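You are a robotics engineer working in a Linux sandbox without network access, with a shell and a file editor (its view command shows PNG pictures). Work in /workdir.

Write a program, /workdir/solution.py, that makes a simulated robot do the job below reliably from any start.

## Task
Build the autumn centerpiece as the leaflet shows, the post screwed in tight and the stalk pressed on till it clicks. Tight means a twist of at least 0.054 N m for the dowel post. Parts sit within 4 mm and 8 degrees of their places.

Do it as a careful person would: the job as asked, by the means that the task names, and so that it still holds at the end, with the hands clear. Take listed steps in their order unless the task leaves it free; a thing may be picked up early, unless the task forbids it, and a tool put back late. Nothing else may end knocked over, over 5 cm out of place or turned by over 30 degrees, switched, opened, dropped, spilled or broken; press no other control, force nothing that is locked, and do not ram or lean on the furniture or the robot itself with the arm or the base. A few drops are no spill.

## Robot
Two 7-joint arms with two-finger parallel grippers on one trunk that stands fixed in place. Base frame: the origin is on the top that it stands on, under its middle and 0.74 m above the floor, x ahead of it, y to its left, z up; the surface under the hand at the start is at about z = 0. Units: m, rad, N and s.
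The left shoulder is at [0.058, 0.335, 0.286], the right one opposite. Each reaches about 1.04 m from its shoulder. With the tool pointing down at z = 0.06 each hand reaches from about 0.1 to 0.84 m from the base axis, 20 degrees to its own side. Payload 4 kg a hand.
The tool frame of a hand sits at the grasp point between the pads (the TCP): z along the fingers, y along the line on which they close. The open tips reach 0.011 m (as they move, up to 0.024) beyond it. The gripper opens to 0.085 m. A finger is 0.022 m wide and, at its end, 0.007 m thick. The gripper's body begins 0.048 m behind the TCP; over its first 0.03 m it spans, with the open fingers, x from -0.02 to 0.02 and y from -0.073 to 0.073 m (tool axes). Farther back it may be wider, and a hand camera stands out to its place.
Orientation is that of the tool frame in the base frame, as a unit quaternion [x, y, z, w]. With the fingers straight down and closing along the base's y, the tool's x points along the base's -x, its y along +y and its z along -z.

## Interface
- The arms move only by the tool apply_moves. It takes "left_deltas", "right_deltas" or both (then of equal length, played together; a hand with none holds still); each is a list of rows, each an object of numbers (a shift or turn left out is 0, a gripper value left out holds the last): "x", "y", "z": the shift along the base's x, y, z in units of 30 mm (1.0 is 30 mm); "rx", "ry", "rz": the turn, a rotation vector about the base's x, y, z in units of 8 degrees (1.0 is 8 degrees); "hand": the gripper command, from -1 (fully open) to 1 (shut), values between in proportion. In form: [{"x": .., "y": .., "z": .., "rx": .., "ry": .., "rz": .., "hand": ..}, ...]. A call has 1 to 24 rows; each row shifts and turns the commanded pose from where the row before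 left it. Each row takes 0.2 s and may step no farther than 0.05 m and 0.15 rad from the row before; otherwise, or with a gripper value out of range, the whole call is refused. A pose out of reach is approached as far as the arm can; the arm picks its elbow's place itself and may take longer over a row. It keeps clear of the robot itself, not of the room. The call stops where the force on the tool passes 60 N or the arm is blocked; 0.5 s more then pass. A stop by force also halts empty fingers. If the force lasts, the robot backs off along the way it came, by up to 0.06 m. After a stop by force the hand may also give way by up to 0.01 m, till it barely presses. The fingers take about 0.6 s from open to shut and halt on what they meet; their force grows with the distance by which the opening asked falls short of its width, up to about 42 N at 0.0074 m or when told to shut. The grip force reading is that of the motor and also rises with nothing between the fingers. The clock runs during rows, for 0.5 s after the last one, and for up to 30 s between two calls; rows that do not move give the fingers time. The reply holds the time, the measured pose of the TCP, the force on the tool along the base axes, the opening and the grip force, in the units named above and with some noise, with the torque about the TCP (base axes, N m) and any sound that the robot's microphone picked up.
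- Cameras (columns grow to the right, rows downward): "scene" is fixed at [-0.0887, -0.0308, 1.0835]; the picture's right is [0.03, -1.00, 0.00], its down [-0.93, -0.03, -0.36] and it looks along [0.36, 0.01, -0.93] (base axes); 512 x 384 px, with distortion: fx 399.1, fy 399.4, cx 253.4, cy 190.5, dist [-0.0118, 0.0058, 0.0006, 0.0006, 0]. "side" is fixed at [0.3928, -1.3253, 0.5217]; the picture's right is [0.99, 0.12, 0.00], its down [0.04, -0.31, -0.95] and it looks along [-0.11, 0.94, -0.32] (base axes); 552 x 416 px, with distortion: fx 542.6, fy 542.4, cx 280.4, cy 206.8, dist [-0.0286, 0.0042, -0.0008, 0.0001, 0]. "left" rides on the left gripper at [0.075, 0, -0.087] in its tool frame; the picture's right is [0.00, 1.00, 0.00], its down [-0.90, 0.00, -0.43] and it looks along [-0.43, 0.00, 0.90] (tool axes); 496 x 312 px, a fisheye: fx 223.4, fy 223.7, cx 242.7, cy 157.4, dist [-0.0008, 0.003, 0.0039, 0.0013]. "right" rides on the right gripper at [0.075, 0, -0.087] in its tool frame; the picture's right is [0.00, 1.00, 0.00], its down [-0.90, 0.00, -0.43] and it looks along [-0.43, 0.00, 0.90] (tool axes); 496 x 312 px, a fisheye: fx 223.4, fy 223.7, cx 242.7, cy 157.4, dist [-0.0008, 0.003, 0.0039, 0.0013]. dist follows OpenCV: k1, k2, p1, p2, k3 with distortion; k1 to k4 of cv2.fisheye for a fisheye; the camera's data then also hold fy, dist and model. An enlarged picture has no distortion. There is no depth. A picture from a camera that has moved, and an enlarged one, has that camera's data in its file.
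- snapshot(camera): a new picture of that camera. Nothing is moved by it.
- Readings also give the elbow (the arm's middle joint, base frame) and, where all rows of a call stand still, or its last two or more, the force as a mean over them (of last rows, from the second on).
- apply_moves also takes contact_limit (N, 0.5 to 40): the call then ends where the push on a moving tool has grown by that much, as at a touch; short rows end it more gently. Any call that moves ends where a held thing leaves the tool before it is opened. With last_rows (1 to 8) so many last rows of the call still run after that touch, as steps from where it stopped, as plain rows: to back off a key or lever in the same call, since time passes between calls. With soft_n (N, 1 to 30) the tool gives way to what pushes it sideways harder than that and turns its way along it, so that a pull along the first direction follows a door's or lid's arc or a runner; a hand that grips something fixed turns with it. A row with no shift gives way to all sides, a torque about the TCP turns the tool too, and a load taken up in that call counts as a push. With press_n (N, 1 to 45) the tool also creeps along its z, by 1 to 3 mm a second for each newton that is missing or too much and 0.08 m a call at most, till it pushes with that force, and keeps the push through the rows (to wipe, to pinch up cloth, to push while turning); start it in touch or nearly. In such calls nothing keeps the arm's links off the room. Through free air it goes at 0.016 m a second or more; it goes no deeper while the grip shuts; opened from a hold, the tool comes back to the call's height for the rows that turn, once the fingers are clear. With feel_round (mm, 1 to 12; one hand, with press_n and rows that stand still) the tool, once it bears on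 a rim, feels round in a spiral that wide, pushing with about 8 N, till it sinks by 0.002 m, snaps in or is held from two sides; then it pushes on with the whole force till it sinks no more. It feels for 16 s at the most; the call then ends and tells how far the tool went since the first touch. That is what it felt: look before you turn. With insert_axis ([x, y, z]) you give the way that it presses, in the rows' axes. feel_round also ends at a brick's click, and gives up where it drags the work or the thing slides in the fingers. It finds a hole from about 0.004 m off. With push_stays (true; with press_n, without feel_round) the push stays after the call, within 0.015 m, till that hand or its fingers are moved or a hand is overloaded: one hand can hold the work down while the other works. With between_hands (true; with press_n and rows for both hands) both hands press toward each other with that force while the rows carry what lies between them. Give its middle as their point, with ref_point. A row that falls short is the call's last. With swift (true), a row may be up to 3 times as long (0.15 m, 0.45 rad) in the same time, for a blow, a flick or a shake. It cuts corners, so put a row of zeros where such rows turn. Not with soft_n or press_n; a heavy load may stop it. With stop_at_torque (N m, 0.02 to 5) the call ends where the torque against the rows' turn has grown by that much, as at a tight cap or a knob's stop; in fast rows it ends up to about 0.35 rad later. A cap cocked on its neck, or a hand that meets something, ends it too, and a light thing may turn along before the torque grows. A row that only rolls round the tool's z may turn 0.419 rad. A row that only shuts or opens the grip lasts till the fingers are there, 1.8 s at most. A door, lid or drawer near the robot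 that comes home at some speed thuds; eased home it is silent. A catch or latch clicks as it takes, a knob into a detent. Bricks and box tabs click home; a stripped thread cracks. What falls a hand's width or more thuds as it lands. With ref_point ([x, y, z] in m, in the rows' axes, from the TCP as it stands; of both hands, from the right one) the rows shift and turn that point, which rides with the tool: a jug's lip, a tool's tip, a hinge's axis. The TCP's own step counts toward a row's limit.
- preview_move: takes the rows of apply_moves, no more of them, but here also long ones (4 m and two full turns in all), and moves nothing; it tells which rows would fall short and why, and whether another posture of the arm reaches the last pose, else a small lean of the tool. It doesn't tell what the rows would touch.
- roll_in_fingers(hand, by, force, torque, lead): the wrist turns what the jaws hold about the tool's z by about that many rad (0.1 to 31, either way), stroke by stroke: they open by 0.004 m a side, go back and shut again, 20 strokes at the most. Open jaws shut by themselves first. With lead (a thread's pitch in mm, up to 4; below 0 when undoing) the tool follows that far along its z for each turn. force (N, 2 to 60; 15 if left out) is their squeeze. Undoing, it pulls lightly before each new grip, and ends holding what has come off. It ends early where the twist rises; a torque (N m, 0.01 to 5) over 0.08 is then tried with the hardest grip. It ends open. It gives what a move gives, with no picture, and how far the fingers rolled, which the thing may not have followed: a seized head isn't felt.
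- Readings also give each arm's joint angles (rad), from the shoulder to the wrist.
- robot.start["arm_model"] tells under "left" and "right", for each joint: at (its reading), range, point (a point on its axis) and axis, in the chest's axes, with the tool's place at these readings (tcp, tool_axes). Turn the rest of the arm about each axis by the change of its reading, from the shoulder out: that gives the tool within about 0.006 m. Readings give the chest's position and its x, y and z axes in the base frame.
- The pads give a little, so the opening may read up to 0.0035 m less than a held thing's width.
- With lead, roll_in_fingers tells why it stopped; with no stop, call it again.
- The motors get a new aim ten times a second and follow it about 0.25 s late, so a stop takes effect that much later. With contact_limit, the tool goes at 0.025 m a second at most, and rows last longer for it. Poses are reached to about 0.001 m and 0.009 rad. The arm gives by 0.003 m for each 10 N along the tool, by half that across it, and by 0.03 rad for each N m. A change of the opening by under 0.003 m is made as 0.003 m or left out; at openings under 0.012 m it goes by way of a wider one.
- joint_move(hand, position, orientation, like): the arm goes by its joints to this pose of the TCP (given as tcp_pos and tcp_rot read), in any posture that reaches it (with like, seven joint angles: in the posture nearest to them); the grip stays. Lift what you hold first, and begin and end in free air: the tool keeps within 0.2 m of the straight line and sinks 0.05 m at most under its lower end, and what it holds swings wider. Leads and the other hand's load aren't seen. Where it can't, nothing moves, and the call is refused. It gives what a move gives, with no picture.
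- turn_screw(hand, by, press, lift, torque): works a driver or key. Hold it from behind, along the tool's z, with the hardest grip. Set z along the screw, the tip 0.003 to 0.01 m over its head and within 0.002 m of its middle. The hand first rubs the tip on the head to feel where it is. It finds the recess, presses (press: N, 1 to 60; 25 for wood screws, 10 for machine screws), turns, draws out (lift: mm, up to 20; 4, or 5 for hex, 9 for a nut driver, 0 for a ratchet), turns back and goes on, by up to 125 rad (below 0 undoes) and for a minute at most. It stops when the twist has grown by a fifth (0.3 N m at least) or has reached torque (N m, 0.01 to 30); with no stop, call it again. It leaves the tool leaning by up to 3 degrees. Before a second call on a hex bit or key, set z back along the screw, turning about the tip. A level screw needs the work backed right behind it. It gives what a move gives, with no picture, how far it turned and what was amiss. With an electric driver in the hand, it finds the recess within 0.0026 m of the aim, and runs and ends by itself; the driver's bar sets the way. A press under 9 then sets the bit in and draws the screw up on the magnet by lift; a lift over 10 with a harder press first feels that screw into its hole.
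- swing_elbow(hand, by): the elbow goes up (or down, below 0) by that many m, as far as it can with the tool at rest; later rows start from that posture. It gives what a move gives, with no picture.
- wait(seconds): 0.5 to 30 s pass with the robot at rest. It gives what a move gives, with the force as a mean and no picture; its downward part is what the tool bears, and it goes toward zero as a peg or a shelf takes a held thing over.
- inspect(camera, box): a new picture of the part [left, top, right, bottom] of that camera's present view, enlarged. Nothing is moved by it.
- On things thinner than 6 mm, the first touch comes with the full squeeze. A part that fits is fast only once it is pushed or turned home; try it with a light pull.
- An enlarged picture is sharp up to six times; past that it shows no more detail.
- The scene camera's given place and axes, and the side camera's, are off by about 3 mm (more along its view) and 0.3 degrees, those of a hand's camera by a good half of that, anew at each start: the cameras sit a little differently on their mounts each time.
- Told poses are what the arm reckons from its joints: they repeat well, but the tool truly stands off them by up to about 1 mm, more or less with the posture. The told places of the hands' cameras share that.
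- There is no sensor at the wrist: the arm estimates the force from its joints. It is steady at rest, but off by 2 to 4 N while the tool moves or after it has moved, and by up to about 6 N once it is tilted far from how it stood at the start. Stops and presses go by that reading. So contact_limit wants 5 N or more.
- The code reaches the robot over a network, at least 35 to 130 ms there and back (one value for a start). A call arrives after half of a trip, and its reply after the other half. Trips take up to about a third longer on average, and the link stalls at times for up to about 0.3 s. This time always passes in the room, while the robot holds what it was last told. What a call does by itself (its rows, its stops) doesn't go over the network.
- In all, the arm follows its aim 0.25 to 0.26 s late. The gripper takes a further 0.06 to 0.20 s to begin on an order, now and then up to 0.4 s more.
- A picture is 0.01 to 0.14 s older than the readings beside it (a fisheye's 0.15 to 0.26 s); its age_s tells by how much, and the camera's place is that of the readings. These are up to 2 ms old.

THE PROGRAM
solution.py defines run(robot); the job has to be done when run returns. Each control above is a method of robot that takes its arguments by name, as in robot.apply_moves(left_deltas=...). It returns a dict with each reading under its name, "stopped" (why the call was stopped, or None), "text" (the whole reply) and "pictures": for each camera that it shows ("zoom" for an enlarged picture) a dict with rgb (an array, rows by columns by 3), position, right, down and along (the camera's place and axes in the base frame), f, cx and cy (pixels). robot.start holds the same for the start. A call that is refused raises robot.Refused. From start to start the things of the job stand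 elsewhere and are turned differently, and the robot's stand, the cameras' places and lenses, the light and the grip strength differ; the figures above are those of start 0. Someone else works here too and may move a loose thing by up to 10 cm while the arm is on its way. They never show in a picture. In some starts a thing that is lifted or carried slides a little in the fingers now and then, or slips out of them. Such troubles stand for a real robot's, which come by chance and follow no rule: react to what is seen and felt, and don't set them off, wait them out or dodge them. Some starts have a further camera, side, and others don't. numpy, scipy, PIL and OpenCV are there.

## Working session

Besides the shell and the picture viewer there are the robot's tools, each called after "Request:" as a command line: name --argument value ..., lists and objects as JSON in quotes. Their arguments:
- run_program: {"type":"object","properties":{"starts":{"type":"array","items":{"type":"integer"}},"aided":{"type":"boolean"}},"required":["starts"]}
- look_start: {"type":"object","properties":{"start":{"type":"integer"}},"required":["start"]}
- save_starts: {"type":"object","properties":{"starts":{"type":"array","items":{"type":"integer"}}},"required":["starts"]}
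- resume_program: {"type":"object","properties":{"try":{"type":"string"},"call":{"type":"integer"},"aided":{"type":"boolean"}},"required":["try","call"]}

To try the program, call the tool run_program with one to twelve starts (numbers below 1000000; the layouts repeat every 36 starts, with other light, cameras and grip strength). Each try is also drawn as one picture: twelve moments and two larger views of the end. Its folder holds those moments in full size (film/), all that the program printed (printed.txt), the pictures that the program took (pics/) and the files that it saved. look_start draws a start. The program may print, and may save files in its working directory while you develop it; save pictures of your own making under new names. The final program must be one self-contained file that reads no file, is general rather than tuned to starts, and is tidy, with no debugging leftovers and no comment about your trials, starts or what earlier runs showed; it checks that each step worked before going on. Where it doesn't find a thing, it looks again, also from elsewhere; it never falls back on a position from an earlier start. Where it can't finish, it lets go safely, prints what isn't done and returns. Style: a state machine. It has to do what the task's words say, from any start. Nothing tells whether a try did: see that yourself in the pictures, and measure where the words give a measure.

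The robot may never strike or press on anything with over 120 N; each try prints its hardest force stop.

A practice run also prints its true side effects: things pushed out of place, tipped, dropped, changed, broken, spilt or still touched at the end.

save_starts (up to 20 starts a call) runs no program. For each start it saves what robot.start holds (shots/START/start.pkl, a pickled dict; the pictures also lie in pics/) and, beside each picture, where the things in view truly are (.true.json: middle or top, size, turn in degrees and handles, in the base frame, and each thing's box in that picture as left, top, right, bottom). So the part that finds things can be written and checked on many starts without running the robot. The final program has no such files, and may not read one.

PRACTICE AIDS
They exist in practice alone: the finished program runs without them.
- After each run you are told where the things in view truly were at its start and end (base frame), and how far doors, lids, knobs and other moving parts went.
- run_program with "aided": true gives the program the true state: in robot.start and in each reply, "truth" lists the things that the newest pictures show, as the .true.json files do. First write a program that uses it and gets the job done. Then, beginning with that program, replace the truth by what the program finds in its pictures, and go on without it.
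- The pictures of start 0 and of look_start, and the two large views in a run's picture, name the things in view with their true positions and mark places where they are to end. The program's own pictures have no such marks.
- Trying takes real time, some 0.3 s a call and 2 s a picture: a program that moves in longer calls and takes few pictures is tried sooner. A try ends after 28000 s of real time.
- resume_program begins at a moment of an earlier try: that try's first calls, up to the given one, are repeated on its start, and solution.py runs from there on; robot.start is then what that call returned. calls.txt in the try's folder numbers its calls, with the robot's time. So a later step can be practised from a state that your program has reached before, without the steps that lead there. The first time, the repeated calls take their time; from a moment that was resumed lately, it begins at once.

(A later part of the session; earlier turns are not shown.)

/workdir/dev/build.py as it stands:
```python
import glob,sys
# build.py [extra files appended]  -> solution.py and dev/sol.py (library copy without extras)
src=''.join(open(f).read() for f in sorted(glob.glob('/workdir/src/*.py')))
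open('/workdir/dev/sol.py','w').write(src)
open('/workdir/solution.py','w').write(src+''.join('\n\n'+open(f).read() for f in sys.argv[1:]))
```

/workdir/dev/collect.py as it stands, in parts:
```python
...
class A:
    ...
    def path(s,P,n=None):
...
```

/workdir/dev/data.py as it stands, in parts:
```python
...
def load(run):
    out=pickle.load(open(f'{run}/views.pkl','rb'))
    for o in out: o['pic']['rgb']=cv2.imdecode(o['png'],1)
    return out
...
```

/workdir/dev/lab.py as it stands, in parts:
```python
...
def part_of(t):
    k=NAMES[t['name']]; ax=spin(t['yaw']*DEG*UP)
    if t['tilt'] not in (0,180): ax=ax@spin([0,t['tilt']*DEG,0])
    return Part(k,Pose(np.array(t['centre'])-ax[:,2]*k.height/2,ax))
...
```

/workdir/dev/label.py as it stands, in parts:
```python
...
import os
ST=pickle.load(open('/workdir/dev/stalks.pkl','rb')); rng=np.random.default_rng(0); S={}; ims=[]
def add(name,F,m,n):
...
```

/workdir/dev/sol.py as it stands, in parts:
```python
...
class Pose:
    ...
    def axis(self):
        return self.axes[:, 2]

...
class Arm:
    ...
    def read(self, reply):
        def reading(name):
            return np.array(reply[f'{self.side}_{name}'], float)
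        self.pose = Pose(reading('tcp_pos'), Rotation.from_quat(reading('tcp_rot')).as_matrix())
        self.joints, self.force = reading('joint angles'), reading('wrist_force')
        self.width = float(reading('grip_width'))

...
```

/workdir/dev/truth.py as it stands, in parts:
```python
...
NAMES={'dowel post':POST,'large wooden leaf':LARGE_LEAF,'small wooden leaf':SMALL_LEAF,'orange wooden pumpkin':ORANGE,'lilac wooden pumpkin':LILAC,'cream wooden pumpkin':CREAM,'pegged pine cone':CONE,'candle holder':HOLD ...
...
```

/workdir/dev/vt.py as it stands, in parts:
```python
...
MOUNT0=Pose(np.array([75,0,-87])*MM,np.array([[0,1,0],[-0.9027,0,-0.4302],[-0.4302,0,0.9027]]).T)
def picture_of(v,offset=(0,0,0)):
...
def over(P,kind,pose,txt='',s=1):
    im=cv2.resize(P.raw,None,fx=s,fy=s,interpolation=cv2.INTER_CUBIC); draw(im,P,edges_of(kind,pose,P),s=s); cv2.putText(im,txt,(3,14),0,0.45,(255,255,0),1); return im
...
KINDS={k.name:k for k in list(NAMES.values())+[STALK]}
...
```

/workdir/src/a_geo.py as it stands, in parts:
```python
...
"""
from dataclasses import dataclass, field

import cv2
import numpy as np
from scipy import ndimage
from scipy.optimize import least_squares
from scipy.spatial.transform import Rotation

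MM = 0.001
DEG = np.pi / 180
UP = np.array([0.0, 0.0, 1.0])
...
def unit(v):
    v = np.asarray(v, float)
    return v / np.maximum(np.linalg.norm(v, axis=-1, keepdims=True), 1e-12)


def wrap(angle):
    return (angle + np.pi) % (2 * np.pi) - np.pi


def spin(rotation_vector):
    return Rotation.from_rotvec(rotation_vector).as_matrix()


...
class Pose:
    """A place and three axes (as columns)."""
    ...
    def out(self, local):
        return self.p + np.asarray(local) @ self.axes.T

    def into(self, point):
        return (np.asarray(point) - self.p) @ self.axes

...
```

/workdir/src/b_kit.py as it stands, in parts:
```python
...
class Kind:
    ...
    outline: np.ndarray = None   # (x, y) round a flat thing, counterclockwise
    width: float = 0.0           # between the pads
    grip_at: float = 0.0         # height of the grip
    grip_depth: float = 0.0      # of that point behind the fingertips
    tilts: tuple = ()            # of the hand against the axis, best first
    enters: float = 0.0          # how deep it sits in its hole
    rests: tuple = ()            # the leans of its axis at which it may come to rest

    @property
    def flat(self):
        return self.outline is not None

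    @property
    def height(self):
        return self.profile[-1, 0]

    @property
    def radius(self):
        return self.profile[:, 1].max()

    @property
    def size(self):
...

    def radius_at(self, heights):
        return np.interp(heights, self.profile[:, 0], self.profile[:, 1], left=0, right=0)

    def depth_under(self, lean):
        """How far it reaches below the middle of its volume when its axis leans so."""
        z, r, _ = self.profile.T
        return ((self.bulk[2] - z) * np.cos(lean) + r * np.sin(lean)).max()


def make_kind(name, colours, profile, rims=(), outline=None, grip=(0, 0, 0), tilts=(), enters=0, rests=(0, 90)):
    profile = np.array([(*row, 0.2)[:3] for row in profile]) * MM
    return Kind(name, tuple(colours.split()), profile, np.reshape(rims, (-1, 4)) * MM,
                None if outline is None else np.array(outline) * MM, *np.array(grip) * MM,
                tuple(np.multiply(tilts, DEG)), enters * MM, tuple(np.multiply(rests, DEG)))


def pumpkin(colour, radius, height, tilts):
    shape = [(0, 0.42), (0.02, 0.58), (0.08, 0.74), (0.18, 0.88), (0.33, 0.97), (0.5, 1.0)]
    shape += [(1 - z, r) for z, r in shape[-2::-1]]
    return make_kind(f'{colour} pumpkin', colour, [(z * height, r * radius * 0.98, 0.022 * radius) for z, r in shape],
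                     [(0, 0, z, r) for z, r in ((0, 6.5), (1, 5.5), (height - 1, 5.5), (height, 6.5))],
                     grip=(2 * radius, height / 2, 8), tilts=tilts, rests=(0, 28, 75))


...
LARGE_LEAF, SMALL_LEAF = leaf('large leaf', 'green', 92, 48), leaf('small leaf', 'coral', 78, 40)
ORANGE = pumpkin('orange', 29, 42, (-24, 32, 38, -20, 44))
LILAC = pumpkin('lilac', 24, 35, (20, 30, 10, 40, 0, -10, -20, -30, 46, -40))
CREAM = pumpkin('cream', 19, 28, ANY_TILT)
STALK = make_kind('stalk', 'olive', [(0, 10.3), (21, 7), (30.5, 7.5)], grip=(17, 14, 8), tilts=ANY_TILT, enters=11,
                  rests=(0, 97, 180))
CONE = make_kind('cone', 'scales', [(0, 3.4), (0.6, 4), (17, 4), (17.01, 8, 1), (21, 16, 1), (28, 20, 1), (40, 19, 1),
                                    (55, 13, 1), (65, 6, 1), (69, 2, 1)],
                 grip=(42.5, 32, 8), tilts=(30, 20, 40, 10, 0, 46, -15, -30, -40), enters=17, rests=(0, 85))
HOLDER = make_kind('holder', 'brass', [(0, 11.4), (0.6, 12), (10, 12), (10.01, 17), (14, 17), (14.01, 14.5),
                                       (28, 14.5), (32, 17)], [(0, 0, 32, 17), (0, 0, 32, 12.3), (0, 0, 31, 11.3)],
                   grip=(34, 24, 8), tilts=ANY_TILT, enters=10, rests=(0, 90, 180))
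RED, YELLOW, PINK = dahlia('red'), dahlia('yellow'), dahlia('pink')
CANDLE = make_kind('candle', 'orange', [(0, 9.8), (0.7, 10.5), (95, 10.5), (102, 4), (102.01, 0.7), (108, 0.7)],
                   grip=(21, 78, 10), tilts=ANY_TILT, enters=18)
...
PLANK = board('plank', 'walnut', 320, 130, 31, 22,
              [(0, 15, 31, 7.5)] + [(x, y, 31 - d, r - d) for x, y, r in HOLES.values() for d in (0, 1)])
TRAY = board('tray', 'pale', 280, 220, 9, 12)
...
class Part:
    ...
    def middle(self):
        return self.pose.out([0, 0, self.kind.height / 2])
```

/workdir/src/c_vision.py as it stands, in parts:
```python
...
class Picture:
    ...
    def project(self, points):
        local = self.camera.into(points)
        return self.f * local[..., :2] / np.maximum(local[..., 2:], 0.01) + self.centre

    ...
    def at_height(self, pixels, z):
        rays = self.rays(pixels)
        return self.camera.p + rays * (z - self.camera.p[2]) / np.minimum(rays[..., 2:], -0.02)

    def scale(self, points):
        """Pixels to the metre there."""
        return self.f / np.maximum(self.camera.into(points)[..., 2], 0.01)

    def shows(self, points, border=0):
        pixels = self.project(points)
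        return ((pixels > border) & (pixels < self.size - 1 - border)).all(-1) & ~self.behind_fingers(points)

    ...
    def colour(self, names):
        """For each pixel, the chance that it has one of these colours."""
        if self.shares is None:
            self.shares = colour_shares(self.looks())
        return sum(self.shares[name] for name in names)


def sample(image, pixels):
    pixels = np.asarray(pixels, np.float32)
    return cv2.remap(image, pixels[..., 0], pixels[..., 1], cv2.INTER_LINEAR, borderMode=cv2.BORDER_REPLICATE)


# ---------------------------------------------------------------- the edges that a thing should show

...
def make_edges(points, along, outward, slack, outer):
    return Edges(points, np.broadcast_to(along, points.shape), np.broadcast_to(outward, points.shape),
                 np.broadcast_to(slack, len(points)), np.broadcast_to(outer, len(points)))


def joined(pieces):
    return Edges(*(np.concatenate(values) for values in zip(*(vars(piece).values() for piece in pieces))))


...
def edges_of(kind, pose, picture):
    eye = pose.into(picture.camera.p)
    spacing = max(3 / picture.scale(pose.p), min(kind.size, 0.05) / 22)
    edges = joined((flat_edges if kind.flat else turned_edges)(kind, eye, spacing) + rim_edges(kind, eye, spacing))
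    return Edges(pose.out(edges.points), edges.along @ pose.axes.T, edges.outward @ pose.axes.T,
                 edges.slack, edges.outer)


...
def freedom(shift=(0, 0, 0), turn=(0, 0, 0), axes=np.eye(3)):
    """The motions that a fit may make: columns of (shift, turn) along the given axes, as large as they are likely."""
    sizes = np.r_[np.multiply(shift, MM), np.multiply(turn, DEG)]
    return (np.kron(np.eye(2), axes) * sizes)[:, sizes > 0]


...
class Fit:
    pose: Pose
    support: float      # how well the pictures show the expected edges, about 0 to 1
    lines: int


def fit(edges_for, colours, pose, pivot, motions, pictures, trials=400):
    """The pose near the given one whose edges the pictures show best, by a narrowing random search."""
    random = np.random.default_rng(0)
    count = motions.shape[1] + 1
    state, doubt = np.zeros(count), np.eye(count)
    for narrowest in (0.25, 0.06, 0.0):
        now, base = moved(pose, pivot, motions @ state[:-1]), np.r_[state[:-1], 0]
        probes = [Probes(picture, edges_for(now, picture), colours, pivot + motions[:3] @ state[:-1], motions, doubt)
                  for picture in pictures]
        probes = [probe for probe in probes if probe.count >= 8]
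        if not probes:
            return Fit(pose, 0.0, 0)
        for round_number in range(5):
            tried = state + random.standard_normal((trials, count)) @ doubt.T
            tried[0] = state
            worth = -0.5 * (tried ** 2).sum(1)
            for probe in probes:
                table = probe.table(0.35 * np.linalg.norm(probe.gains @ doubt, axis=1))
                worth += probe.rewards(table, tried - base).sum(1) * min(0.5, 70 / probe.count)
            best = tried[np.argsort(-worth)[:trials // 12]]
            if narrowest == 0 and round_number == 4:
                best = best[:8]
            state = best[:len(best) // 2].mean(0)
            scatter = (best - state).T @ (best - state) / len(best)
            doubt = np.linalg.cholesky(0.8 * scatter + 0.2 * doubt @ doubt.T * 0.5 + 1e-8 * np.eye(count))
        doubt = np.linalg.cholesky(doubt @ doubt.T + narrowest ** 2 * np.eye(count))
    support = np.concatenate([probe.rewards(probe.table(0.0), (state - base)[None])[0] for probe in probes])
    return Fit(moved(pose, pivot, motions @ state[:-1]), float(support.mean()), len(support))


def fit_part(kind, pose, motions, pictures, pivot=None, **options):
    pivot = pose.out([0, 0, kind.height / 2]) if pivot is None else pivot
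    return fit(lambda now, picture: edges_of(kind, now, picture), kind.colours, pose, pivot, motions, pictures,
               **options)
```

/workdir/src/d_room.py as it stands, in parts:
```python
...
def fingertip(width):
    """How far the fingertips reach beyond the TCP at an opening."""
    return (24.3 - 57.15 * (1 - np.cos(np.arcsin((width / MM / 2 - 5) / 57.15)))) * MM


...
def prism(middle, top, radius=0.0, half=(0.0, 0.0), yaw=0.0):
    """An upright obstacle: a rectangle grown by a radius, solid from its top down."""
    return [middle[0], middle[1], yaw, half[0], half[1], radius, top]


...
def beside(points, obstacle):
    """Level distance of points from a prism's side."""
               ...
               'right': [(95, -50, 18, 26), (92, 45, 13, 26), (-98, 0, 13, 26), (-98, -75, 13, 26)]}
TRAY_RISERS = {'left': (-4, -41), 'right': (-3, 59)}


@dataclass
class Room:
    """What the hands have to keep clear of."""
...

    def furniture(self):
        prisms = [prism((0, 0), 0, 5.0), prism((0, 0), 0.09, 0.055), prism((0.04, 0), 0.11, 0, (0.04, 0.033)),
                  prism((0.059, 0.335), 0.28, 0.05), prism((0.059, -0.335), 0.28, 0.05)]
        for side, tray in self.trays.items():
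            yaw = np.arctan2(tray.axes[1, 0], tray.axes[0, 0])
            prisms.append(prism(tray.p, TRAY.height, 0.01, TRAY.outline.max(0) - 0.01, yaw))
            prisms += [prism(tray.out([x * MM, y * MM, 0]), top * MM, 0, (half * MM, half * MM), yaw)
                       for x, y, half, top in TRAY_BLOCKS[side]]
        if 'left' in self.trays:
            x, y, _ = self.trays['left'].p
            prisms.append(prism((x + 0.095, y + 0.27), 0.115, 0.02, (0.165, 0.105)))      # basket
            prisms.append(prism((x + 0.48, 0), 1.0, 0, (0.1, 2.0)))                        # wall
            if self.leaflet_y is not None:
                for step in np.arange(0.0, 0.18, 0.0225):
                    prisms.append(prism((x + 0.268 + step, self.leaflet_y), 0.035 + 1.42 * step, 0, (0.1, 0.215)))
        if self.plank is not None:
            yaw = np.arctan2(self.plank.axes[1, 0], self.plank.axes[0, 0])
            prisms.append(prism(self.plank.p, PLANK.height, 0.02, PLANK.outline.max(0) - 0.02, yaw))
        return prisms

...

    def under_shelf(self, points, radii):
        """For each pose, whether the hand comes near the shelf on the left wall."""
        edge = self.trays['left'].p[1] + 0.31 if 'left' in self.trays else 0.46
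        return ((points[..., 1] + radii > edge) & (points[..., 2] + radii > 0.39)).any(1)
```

```bash
cd /workdir && python3 - <<'E'
s=open('src/b_kit.py').read()
s=s.replace("def pumpkin(colour, radius, height, tilts):","def pumpkin(name, colours, radius, height, tilts):")
s=s.replace("make_kind(f'{colour} pumpkin', colour, [(z * height, r * radius * 0.98, 0.022 * radius) for z, r in shape],","make_kind(name, colours, [(z * height, r * radius * 0.98, 0.022 * radius) for z, r in shape],")
s=s.replace("pumpkin('orange', 29","pumpkin('orange pumpkin', 'orange', 29").replace("pumpkin('lilac', 24","pumpkin('lilac pumpkin', 'lilac', 24").replace("pumpkin('cream', 19","pumpkin('cream pumpkin', 'cream paper', 19")
s=s.replace('''    def radius_at(self, heights):''','''    @cached_property
    def body(self):
        """Points spread through its volume."""
        random = np.random.default_rng(0)
        if self.flat:
            return np.c_[self.outline * random.uniform(0.4, 0.85, (len(self.outline), 1)),
                         np.full(len(self.outline), self.height)]
        points = random.uniform([-self.radius, -self.radius, 0], [self.radius, self.radius, self.height], (600, 3))
        return points[np.hypot(points[:, 0], points[:, 1]) < 0.85 * self.radius_at(points[:, 2])]

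    def radius_at(self, heights):''')
s=s.replace('''    @property
    def bulk''','''    @cached_property
    def bulk''')
open('src/b_kit.py','w').write(s)
s=open('src/a_geo.py').read()
s=s.replace("from dataclasses import dataclass, field\n","from dataclasses import dataclass, field\nfrom functools import cached_property\n").replace("from scipy.optimize import least_squares\n","")
open('src/a_geo.py','w').write(s)

s=open('src/c_vision.py').read()
s=s.replace('''    support: float      # how well the pictures show the expected edges, about 0 to 1
    lines: int
''','''    support: float      # how well the pictures show the expected edges, about 0 to 1
    fill: float = 0.0   # the share of it that has the expected colour

    @property
    def score(self):
        return self.support + 0.6 * self.fill
''')
s=s.replace("return Fit(pose, 0.0, 0)","return Fit(pose, 0.0)").replace("float(support.mean()), len(support))","float(support.mean()))")
s=s.replace('''    return fit(lambda now, picture: edges_of(kind, now, picture), kind.colours, pose, pivot, motions, pictures,
               **options)
''','''    found = fit(lambda now, picture: edges_of(kind, now, picture), kind.colours, pose, pivot, motions, pictures,
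                **options)
    found.fill = float(np.nanmean(np.append(colour_at(found.pose.out(kind.body), kind.colours, pictures), 0)))
    return found
''')
s=s.replace('''# ---------------------------------------------------------------- the edges that''','''def colour_at(points, colours, pictures):
    """The chance that the points have one of the colours; not a number where no picture shows them."""
    points = np.atleast_3d(points.T).T if points.ndim < 3 else points
    seen = np.array([picture.shows(points) for picture in pictures])
    values = np.array([sample(picture.colour(colours), picture.project(points)) for picture in pictures])
    return (values * seen).sum(0) / np.where(seen.any(0), seen.sum(0), np.nan)


# ---------------------------------------------------------------- the edges that''')
s=s.replace("    points = np.atleast_3d(points.T).T if points.ndim < 3 else points\n","    points = points.reshape(-1, *points.shape[-2:])\n")
open('src/c_vision.py','w').write(s)

s=open('src/d_room.py').read()
s=s.replace('''    def under_shelf(''','''    def floor(self, point):
        """The height of the table, tray or plank at a point."""
        boards = [(TRAY, tray) for tray in self.trays.values()] + [(PLANK, self.plank)] * (self.plank is not None)
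        return max([0.0] + [kind.height for kind, pose in boards
                            if (abs(pose.into(point)[:2]) < kind.outline.max(0)).all()])

    def hidden(self, eye, point):
        """Whether tall furniture stands between the eye and a point, or over it."""
        line = np.linspace(point, eye, 40)
        return any(((beside(line, obstacle) < 0) & (line[:, 2] < obstacle[-1])).any()
                   for obstacle in self.furniture() if obstacle[-1] > PLANK.height + 0.002)

    def under_shelf(''')
open('src/d_room.py','w').write(s)
E
cat > src/d2_find.py <<'E'


# ---------------------------------------------------------------- finding things

GRID = 0.004
TABLE_X, TABLE_Y = np.arange(0.0, 0.6, GRID), np.arange(-0.7, 0.62, GRID)


def pad_edges(hand, opening):
    """The edges of the two finger pads that the hand's camera sees."""
    y, z = opening / MM / 2, fingertip(opening) / MM
    lines = [((11, 1.6, -33), (11, 1.6, -5)), ((11, 6.8, -33), (11, 6.8, -5)), ((-11, 0.15, -35), (-11, 0.15, -5)),
             ((11, 2.5, -1.7), (11, 6, -1.7)), ((11, 2.5, -36.1), (11, 6, -36.1)), ((-7, 0, 0), (7, 0, 0))]
    pieces = []
    for line in lines:
        for side in (1, -1):
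            start, end = hand.out((np.array(line) + [0, y, z]) * [1, side, 1] * MM)
            pieces.append(make_edges(np.linspace(start, end, 12), unit(end - start), hand.axes[:, 0], 0.0001, False))
    return joined(pieces)


def find_board(kind, pictures, yaws, where=True):
    """A rough pose of a plank or tray: where its outline has its colour inside and not outside."""
    xs, ys = np.meshgrid(TABLE_X, TABLE_Y, indexing='ij')
    chance = colour_at(np.dstack([xs, ys, np.full_like(xs, kind.height)]), kind.colours, pictures)
    chance = np.nan_to_num(chance - 0.4).astype(np.float32)
    span = GRID * np.arange(-52, 53)
    offsets = np.dstack(np.meshgrid(span, span, indexing='ij'))
    best = (-np.inf, None)
    for yaw in yaws:
        side = beside(offsets, prism((0, 0), 0, 0, kind.outline.max(0), yaw))
        template = np.where(side < -0.025, 0.3, np.where(side < 0, 1.0, -1.0 * (side < 0.025)))
        match = np.where(where, cv2.filter2D(chance, -1, template, borderType=cv2.BORDER_CONSTANT), -np.inf)
        if match.max() > best[0]:
            best = (match.max(), Pose([xs.flat[match.argmax()], ys.flat[match.argmax()], 0], spin(yaw * UP)))
    return best[1]


def find_tray(side, pictures):
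    rough = find_board(TRAY, pictures, [0.0], TABLE_Y > 0 if side == 'left' else TABLE_Y < 0)
    return fit_part(TRAY, rough, freedom((5, 5, 0), (0, 0, 1.2)), pictures)


def find_plank(pictures):
    """Both ways round are tried; the holes tell them apart."""
    rough = find_board(PLANK, pictures, np.arange(0, 180, 4) * DEG)
    rough = fit_part(PLANK, rough, freedom((5, 5, 0), (0, 0, 2)), pictures).pose
    fits = [fit_part(PLANK, rough @ Pose([0, 0, 0], spin(yaw * UP)), freedom((1, 1, 0), (0, 0, 0.3)), pictures)
            for yaw in (0.0, np.pi)]
    return max(fits, key=lambda found: found.support)


def find_leaflet(room, pictures):
    """The y of the leaflet's middle."""
    zs, ys = np.meshgrid(np.arange(0.01, 0.16, GRID), TABLE_Y, indexing='ij')
    sheet = np.dstack([room.leaflet_x + zs / LEAFLET_SLOPE, ys, zs])
    chance = np.nan_to_num(colour_at(sheet, ('paper', 'cream'), pictures) - 0.25).sum(0)
    return TABLE_Y[ndimage.uniform_filter1d(chance, int(LEAFLET_WIDTH / GRID), mode='constant').argmax()]


@dataclass
class Spot:
    """A patch of a kind's colour and size in a picture."""
    strength: float
    picture: Picture
    pixel: np.ndarray

    def at(self, room, height):
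        """The point that it shows, so high over the table or whatever lies there."""
        floor = room.floor(self.picture.at_height(self.pixel, height + TRAY.height / 2))
        return self.picture.at_height(self.pixel, height + floor)


def spots(kind, pictures, room):
    """Where the kind may be, the likeliest place first."""
    found = []
    for picture in pictures:
        zoom = 400 / picture.scale(picture.focus)
        chance = cv2.resize(picture.colour(kind.colours), None, fx=zoom, fy=zoom, interpolation=cv2.INTER_AREA)
        blur = 400 * np.sqrt(kind.body.var(0).sum() / 3) * 1.4
        patch = cv2.GaussianBlur(chance, (0, 0), blur) - cv2.GaussianBlur(chance, (0, 0), 2 * blur)
        for row, column in np.argwhere((patch > 0.08) & (patch == ndimage.maximum_filter(patch, 7))):
            pixel = (np.array([column, row]) + 0.5) / zoom - 0.5
            inset = min(*pixel, *(picture.size - pixel)) * zoom / (2.5 * blur)
            found.append(Spot(patch[row, column] * min(inset, 1), picture, pixel))
    kept = []
    for spot in sorted(found, key=lambda spot: -spot.strength):
        point = spot.at(room, kind.bulk[2])
        if spot.picture.shows(point) and -0.06 < point[0] < 0.68 and not room.hidden(spot.picture.camera.p, point):
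            if all(np.linalg.norm(point - other.at(room, kind.bulk[2])) > 0.025 for other in kept):
                kept.append(spot)
    return kept


def resting_poses(kind, spot, room):
    """The ways in which the kind may rest at a spot, each with the motions that a fit may make from there."""
    for lean in kind.rests:
        level = np.sin(lean) < 0.1
        yaws = range(0, 180, 30) if kind.flat else [0] if level else range(0, 360, 45)
        for yaw in yaws:
            axes = spin(yaw * DEG * UP) @ spin([0, lean, 0])
            turn = (2, 2, 12) if kind.flat else (3, 3, 0) if level else (16, 10, 0)
            bulk = spot.at(room, kind.depth_under(lean))
            yield Pose(bulk - axes @ kind.bulk, axes), np.c_[freedom((3.5, 3.5, 3.5)), freedom(turn=turn, axes=axes)]


def best_views(kind, point, pictures, count):
    """The pictures that show most of the kind's colour round a point."""
    def shown(picture):
        return np.nansum(colour_at(point + kind.body - kind.bulk, kind.colours, [picture])) / len(kind.body)
    rated = sorted(((shown(picture), picture) for picture in pictures), key=lambda pair: -pair[0])
    return [picture for share, picture in rated[:count] if share >= 0.6 * rated[0][0]]


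def fit_at(kind, spot, pictures, room):
    """The pose that best explains a spot."""
    views = best_views(kind, spot.at(room, kind.bulk[2]), pictures, 3)
    rough = [(fit_part(kind, pose, motions, views, pose.out(kind.bulk), effort=0.4), motions)
             for pose, motions in resting_poses(kind, spot, room)]
    rough.sort(key=lambda pair: -pair[0].score)
    fits = [fit_part(kind, found.pose, 0.6 * motions, views) for found, motions in rough[:3]]
    return max(fits, key=lambda found: found.score)
E
python3 - <<'E'
s=open('/workdir/src/c_vision.py').read()
s=s.replace("def fit(edges_for, colours, pose, pivot, motions, pictures, trials=400):","def fit(edges_for, colours, pose, pivot, motions, pictures, effort=1.0):")
s=s.replace("    count = motions.shape[1] + 1\n","    count, trials = motions.shape[1] + 1, int(400 * effort)\n")
s=s.replace("for narrowest in (0.25, 0.06, 0.0):","for narrowest in (0.25, 0.06, 0.0) if effort >= 1 else (0.2, 0.0):")
open('/workdir/src/c_vision.py','w').write(s)
s=open('/workdir/src/d_room.py').read()
s=s.replace("TRAY_RISERS = {'left': (-4, -41), 'right': (-3, 59)}\n","TRAY_RISERS = {'left': (-4, -41), 'right': (-3, 59)}\nLEAFLET_WIDTH, LEAFLET_SLOPE = 0.423, 1.42\n")
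s=s.replace('''    def furniture(self):''','''    @property
    def leaflet_x(self):
        """Of the leaflet's front edge, which runs along the back of the trays."""
        return np.mean([tray.p[0] for tray in self.trays.values()]) + 0.168

    def furniture(self):''')
s=s.replace("prisms.append(prism((x + 0.268 + step, self.leaflet_y), 0.035 + 1.42 * step, 0, (0.1, 0.215)))","""prisms.append(prism((self.leaflet_x + 0.1 + step, self.leaflet_y), 0.035 + LEAFLET_SLOPE * step, 0,
                                        (0.1, LEAFLET_WIDTH / 2 + 0.004)))""")
open('/workdir/src/d_room.py','w').write(s)
E
mv src/d_room.py src/d1_room.py; python3 dev/build.py; cat > dev/t6.py <<'E'
from vt import *
import os,sys
OFF={}
def calibrated(run):
    V=views(run); off={}
    for side in('left','right'):
        Ps=[picture_of(v) for v in V if v['tag']=='fingers' and v['side']==side and 'tool' in v]
        for P in Ps: P.camera=MOUNT0; P.tool=Pose([0,0,-1])
        off[side]=-fit(lambda h,P:pad_edges(h,P.opening),(),Pose([0,0,0]),np.zeros(3),freedom((1.8,1.3,2.2)),Ps,effort=3).pose.p if Ps else np.zeros(3)
    return [picture_of(v,off[v['side']]) for v in V if v['tag']=='survey'],off
def truth_of(Ps):
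    return list({(t['name'],tuple(t['centre'])):t for P in Ps for t in P.v['truth']}.values())
if __name__=='__main__':
  for run in sorted(glob.glob('/workdir/runs/013_*')):
    run=os.path.basename(run); Ps,off=calibrated(run); T=truth_of(Ps); t0=time.time()
    room=Room(); fs={s:find_tray(s,Ps) for s in('left','right')}; room.trays={s:f.pose for s,f in fs.items()}
    f=find_plank(Ps); room.leaflet_y=find_leaflet(room,Ps); t=[t for t in T if 'plank' in t['name']][0]
    o=np.array([t for t in T if t['name']=='dowel post'][0]['centre'])-[0.445,0.28,0]
    ya=lambda p:np.degrees(np.arctan2(p.axes[1,0],p.axes[0,0]))
    sides=[fit_part(PLANK,f.pose,freedom((1,1,1),(0,0,.3)),[P for P in Ps if P.v['side']==s]).pose.p for s in('left','right')]
    print(run[9:],'trays',*[((q.pose.p-o)[:2]*1000).round(0) for q in fs.values()],np.round([ya(q.pose) for q in fs.values()],1),np.round([q.support for q in fs.values()],2),'plank',((f.pose.p-t['centre'])[:2]*1000).round(1),'%.1f %.2f'%(wrap((ya(f.pose)-t['yaw'])*DEG)/DEG,f.support),'L',((sides[0]-f.pose.p)*1000).round(1),'R',((sides[1]-f.pose.p)*1000).round(1),'leaf %.3f %.1fs'%(room.leaflet_y-o[1],time.time()-t0))
E
cd dev && python3 t6.py
```

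```text
1 trays [350. 280.] [ 348. -328.] [-0.1 -0. ] [0.63 0.74] plank [-1.2  1.1] -0.3 0.63 L [0.6 0.  0.8] R [-0.2  0.2 -0.2] leaf 0.048 7.8s
11 trays [351. 278.] [ 347. -329.] [0.2 0.2] [0.73 0.67] plank [ 0.9 -1.5] -0.4 0.56 L [ 0. -0.  0.] R [-3.3  2.7 -0.1] leaf 0.006 8.1s
13 trays [350. 278.] [ 344. -323.] [-0.1  0.6] [0.69 0.7 ] plank [-1.4 -1. ] 0.1 0.65 L [ 0.5 -0.5  0.3] R [-0.7  0.5  0.2] leaf -0.038 9.0s
14 trays [351. 280.] [ 351. -329.] [-0.  -0.1] [0.63 0.67] plank [1.4 0. ] -0.3 0.52 L [-0.2 -0.4 -0.4] R [0.3 1.7 0.5] leaf -0.030 7.9s
17 trays [350. 281.] [ 350. -330.] [-0.2 -0.2] [0.71 0.79] plank [-0.2  1.6] -0.1 0.59 L [-0.5 -0.4 -3. ] R [ 0.6 -0.9  0.7] leaf -0.022 7.3s
19 trays [350. 279.] [ 348. -330.] [ 0.1 -0.1] [0.66 0.78] plank [-0.7 -1. ] -0.3 0.58 L [ 1.2 -0.1  0.6] R [-0.5  0.6 -0.5] leaf 0.006 7.5s
2 trays [349. 280.] [ 349. -330.] [-0.2  0.1] [0.69 0.78] plank [-0.4  0.3] 0.3 0.59 L [-0.5  0.1 -0.1] R [ 0.2 -0.1  0.1] leaf -0.042 8.7s
22 trays [351. 282.] [ 349. -327.] [0.3 0. ] [0.63 0.8 ] plank [-2.2  2.1] -0.4 0.52 L [ 3.7 -1.8  0.2] R [-0.2  0.1 -0. ] leaf -0.054 7.1s
41 trays [350. 279.] [ 349. -329.] [ 0.1 -0. ] [0.56 0.74] plank [-0.3  0.2] -0.4 0.52 L [ 1.2 -1.4  0.1] R [-0.6  0.9  0.1] leaf -0.050 7.6s
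48 trays [350. 280.] [ 349. -328.] [ 0.1 -0.2] [0.64 0.84] plank [-0.4  0.6] -0.4 0.62 L [ 0.1 -0.9 -0.1] R [0.  0.3 0.1] leaf -0.032 7.1s
59 trays [348. 279.] [ 351. -329.] [ 0.1 -0.2] [0.59 0.73] plank [-0.2 -0.1] 0.4 0.47 L [-1.5  0.1 -0.1] R [ 1.5  0.3 -0.6] leaf -0.026 7.9s
9 trays [350. 280.] [ 350. -329.] [-0.1 -0.1] [0.62 0.88] plank [0.1 0.9] -0.3 0.62 L [ 0.5 -0.8  0.5] R [-0.  0.  0.] leaf -0.030 7.7s
```

```bash
cd /workdir && cat > dev/t7.py <<'E'
from t6 import *
ST=pickle.load(open('stalks.pkl','rb'))
KIT=[LARGE_LEAF,SMALL_LEAF,ORANGE,LILAC,CREAM,STALK,CONE,HOLDER,RED,YELLOW,PINK,CANDLE]
def job(run):
    Ps,off=calibrated(run); T=truth_of(Ps); t0=time.time(); out=[]
    room=Room(); room.trays={s:find_tray(s,Ps).pose for s in('left','right')}; room.plank=find_plank(Ps).pose; room.leaflet_y=find_leaflet(room,Ps)
    for k in KIT:
        tr=[(np.array(t['centre']),t['tilt']) for t in T if NAMES.get(t['name']) is k] or [(ST[run],90)]
        for sp in spots(k,Ps,room)[:len(tr)+2]:
            f=fit_at(k,sp,Ps,room); m=Part(k,f.pose).middle; c,tl=min(tr,key=lambda q:np.linalg.norm(q[0]-m))
            P=sp.picture; u=P.project(m); im=cv2.getRectSubPix(over(P,k,f.pose,s=2),(240,240),(float(2*u[0]),float(2*u[1]))); cv2.putText(im,'%s %s %.2f'%(run[9:],k.name[:8],f.score),(3,14),0,0.45,(255,255,0),1)
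            out.append(dict(run=run,kind=k.name,strength=sp.strength,support=f.support,fill=f.fill,score=f.score,err=(m-c)*1000,tilt=np.degrees(np.arccos(f.pose.axis[2])),true_tilt=tl,im=im,n=len(tr),pose=(f.pose.p,f.pose.axes)))
    print(run,'%.0fs'%(time.time()-t0),flush=True); return out
if __name__=='__main__':
    from multiprocessing import Pool
    cv2.setNumThreads(1)
    R=sum(Pool(2).map(job,[os.path.basename(r) for r in sorted(glob.glob('/workdir/runs/013_*'))][:int(sys.argv[1])]),[]); pickle.dump(R,open('t7.pkl','wb'))
E
cat > dev/t7r.py <<'E'
from vt import *
R=pickle.load(open('t7.pkl','rb')); bad=[]
for k in dict.fromkeys(r['kind'] for r in R):
    A=[r for r in R if r['kind']==k]; G=[r for r in A if np.hypot(*r['err'][:2])<15]; B=[r for r in A if np.hypot(*r['err'][:2])>=15]
    need=sum({r['run']:r['n'] for r in A}.values()); E=np.array([r['err'] for r in G])
    print(k.ljust(15),len(G),'/',need,'strength>%.2f'%min(r['strength'] for r in G),'score',np.percentile([r['score'] for r in G],[0,50]),'false',np.sort([r['score'] for r in B])[::-1][:3],'str %.2f'%max([0]+[r['strength'] for r in B]),'err',np.median(E,0).round(1),abs(E).max(0).round(0),'tilt',[(int(r['tilt']),r['true_tilt']) for r in G if abs(r['tilt']-r['true_tilt'])>12])
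    bad+=[r for r in G if abs(r['tilt']-r['true_tilt'])>20 and k!='stalk']+sorted(G,key=lambda r:r['score'])[:1]+sorted(B,key=lambda r:-r['score'])[:1]
sheet([r['im'] for r in bad][:40],8,w=220)
E
cd dev && export OMP_NUM_THREADS=1 OPENBLAS_NUM_THREADS=1 && time python3 t7.py 12 && python3 t7r.py
```

```text
013_start13 32s
013_start1 33s
013_start14 35s
013_start11 34s
013_start17 26s
013_start2 37s
013_start19 27s
013_start22 29s
013_start41 29s
013_start59 25s
013_start48 25s
013_start9 30s
large leaf      12 / 12 strength>0.38 score [1.26 1.48] false [0.73 0.57 0.48] str 0.01 err [ 0.2 -1.  -1.9] [2. 3. 7.] tilt []
small leaf      12 / 12 strength>0.35 score [0.98 1.36] false [0.57 0.53] str 0.01 err [-0.8  0.1 -4.3] [2. 9. 6.] tilt []
orange pumpkin  12 / 12 strength>0.30 score [0.97 1.11] false [0.89 0.89 0.84] str 0.32 err [-0.4  0.1 -0.5] [2. 4. 6.] tilt [(29, 0), (44, 0), (75, 0), (31, 0)]
lilac pumpkin   12 / 12 strength>0.41 score [1.16 1.31] false [] str 0.00 err [-1.2  0.9 -1.5] [3. 2. 4.] tilt [(35, 0), (63, 0), (3, 180)]
cream pumpkin   12 / 12 strength>0.36 score [1.09 1.14] false [0.98 0.97 0.97] str 0.30 err [-0.5 -0.3 -0.3] [3. 2. 5.] tilt [(0, 180), (1, 180)]
stalk           11 / 12 strength>0.28 score [1.11 1.33] false [1.58 0.99 0.96] str 0.37 err [ 1.7  3.9 -3.3] [ 9. 14. 12.] tilt [(114, 90)]
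cone            24 / 24 strength>0.36 score [1.32 1.45] false [0.45 0.35 0.34] str 0.14 err [-0.2  1.   1. ] [6. 2. 5.] tilt [(86, 108)]
holder          24 / 24 strength>0.25 score [0.88 1.12] false [0.63 0.6  0.6 ] str 0.20 err [-0.6  0.6  1.1] [ 5.  4. 11.] tilt [(177, 0), (175, 0), (176, 0), (179, 0), (175, 0), (178, 0), (175, 0), (179, 0), (76, 90), (178, 0), (178, 0), (174, 0), (177, 34), (177, 0), (179, 0), (171, 0), (173, 0), (178, 0), (178, 0)]
red dahlia      12 / 12 strength>0.36 score [1.31 1.5 ] false [1.12 1.07 0.91] str 0.17 err [ 0.1  0.1 -0.2] [3. 3. 2.] tilt []
yellow dahlia   12 / 12 strength>0.28 score [1.16 1.38] false [1.18 0.97 0.97] str 0.16 err [-0.3  1.  -0.3] [2. 2. 3.] tilt []
pink dahlia     12 / 12 strength>0.37 score [1.38 1.53] false [0.84 0.62 0.58] str 0.13 err [ 0.2  0.7 -0.3] [2. 2. 2.] tilt []
candle          24 / 24 strength>0.12 score [1.29 1.41] false [1.17 0.91 0.88] str 0.36 err [0.9 0.3 3.3] [4. 5. 7.] tilt []
real	3m13.206s
user	5m55.419s
sys	0m4.846s
```

View /workdir/m.png

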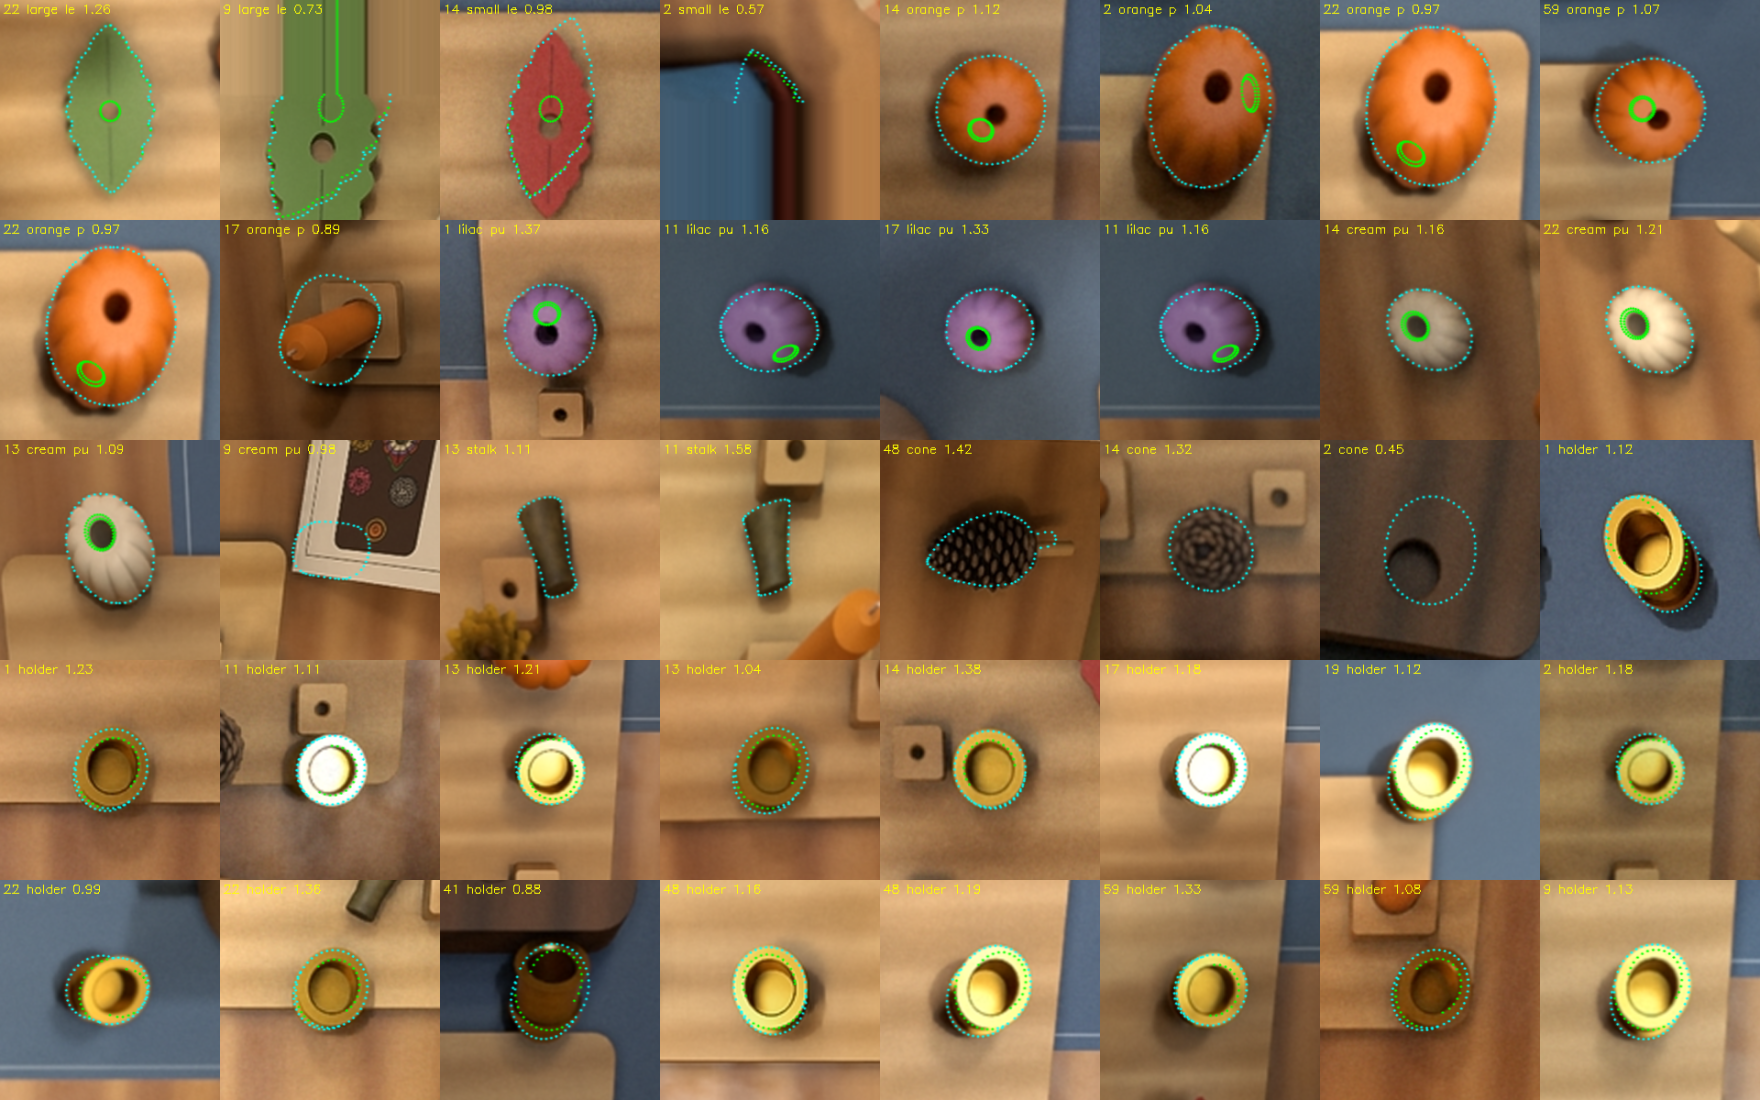

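```bash
cd /workdir/dev && cat > t8.py <<'E'
from vt import *
import sys
ims=[]; V=views('012_start3'); seen=set()
for v in V:
    if v['tag']!=sys.argv[1] or v['kind'] not in sys.argv[2].split(',') or (v['kind'],v['side']) in seen: continue
    seen.add((v['kind'],v['side'])); P=picture_of(v); k=KINDS[v['kind']]
    c=[part_of(t) for t in v['truth'] if NAMES.get(t['name']) is k]; c=min(c,key=lambda p:np.linalg.norm(P.project(p.middle)-248))
    f=fit_part(k,c.pose,freedom((3,3,2),(0,0,3 if k.flat else 0)),[P],effort=2)
    im=over(P,k,f.pose,'%s %.2f'%(k.name,f.support),s=2); u=P.project(Part(k,f.pose).middle)*2; s=int(2*2.2*k.size*P.scale(f.pose.p))
    ims.append(cv2.resize(cv2.getRectSubPix(im,(s,s),tuple(map(float,u))),(560,560),interpolation=cv2.INTER_AREA)); print(k.name,f.support,f.fill)
sheet(ims,3)
E
python3 t8.py pre "orange pumpkin,cream pumpkin,holder,candle"
```

```text
orange pumpkin 1.0455187055706598 0.6544951066952437
cream pumpkin 1.1693909214487017 0.7398799657821655
holder 0.716156675290405 0.7854842812992588
holder 0.7348920723488759 0.6138207191254413
candle 0.9430771923266567 0.9773828341149352
candle 0.9032521574972682 0.9687846699056097
```

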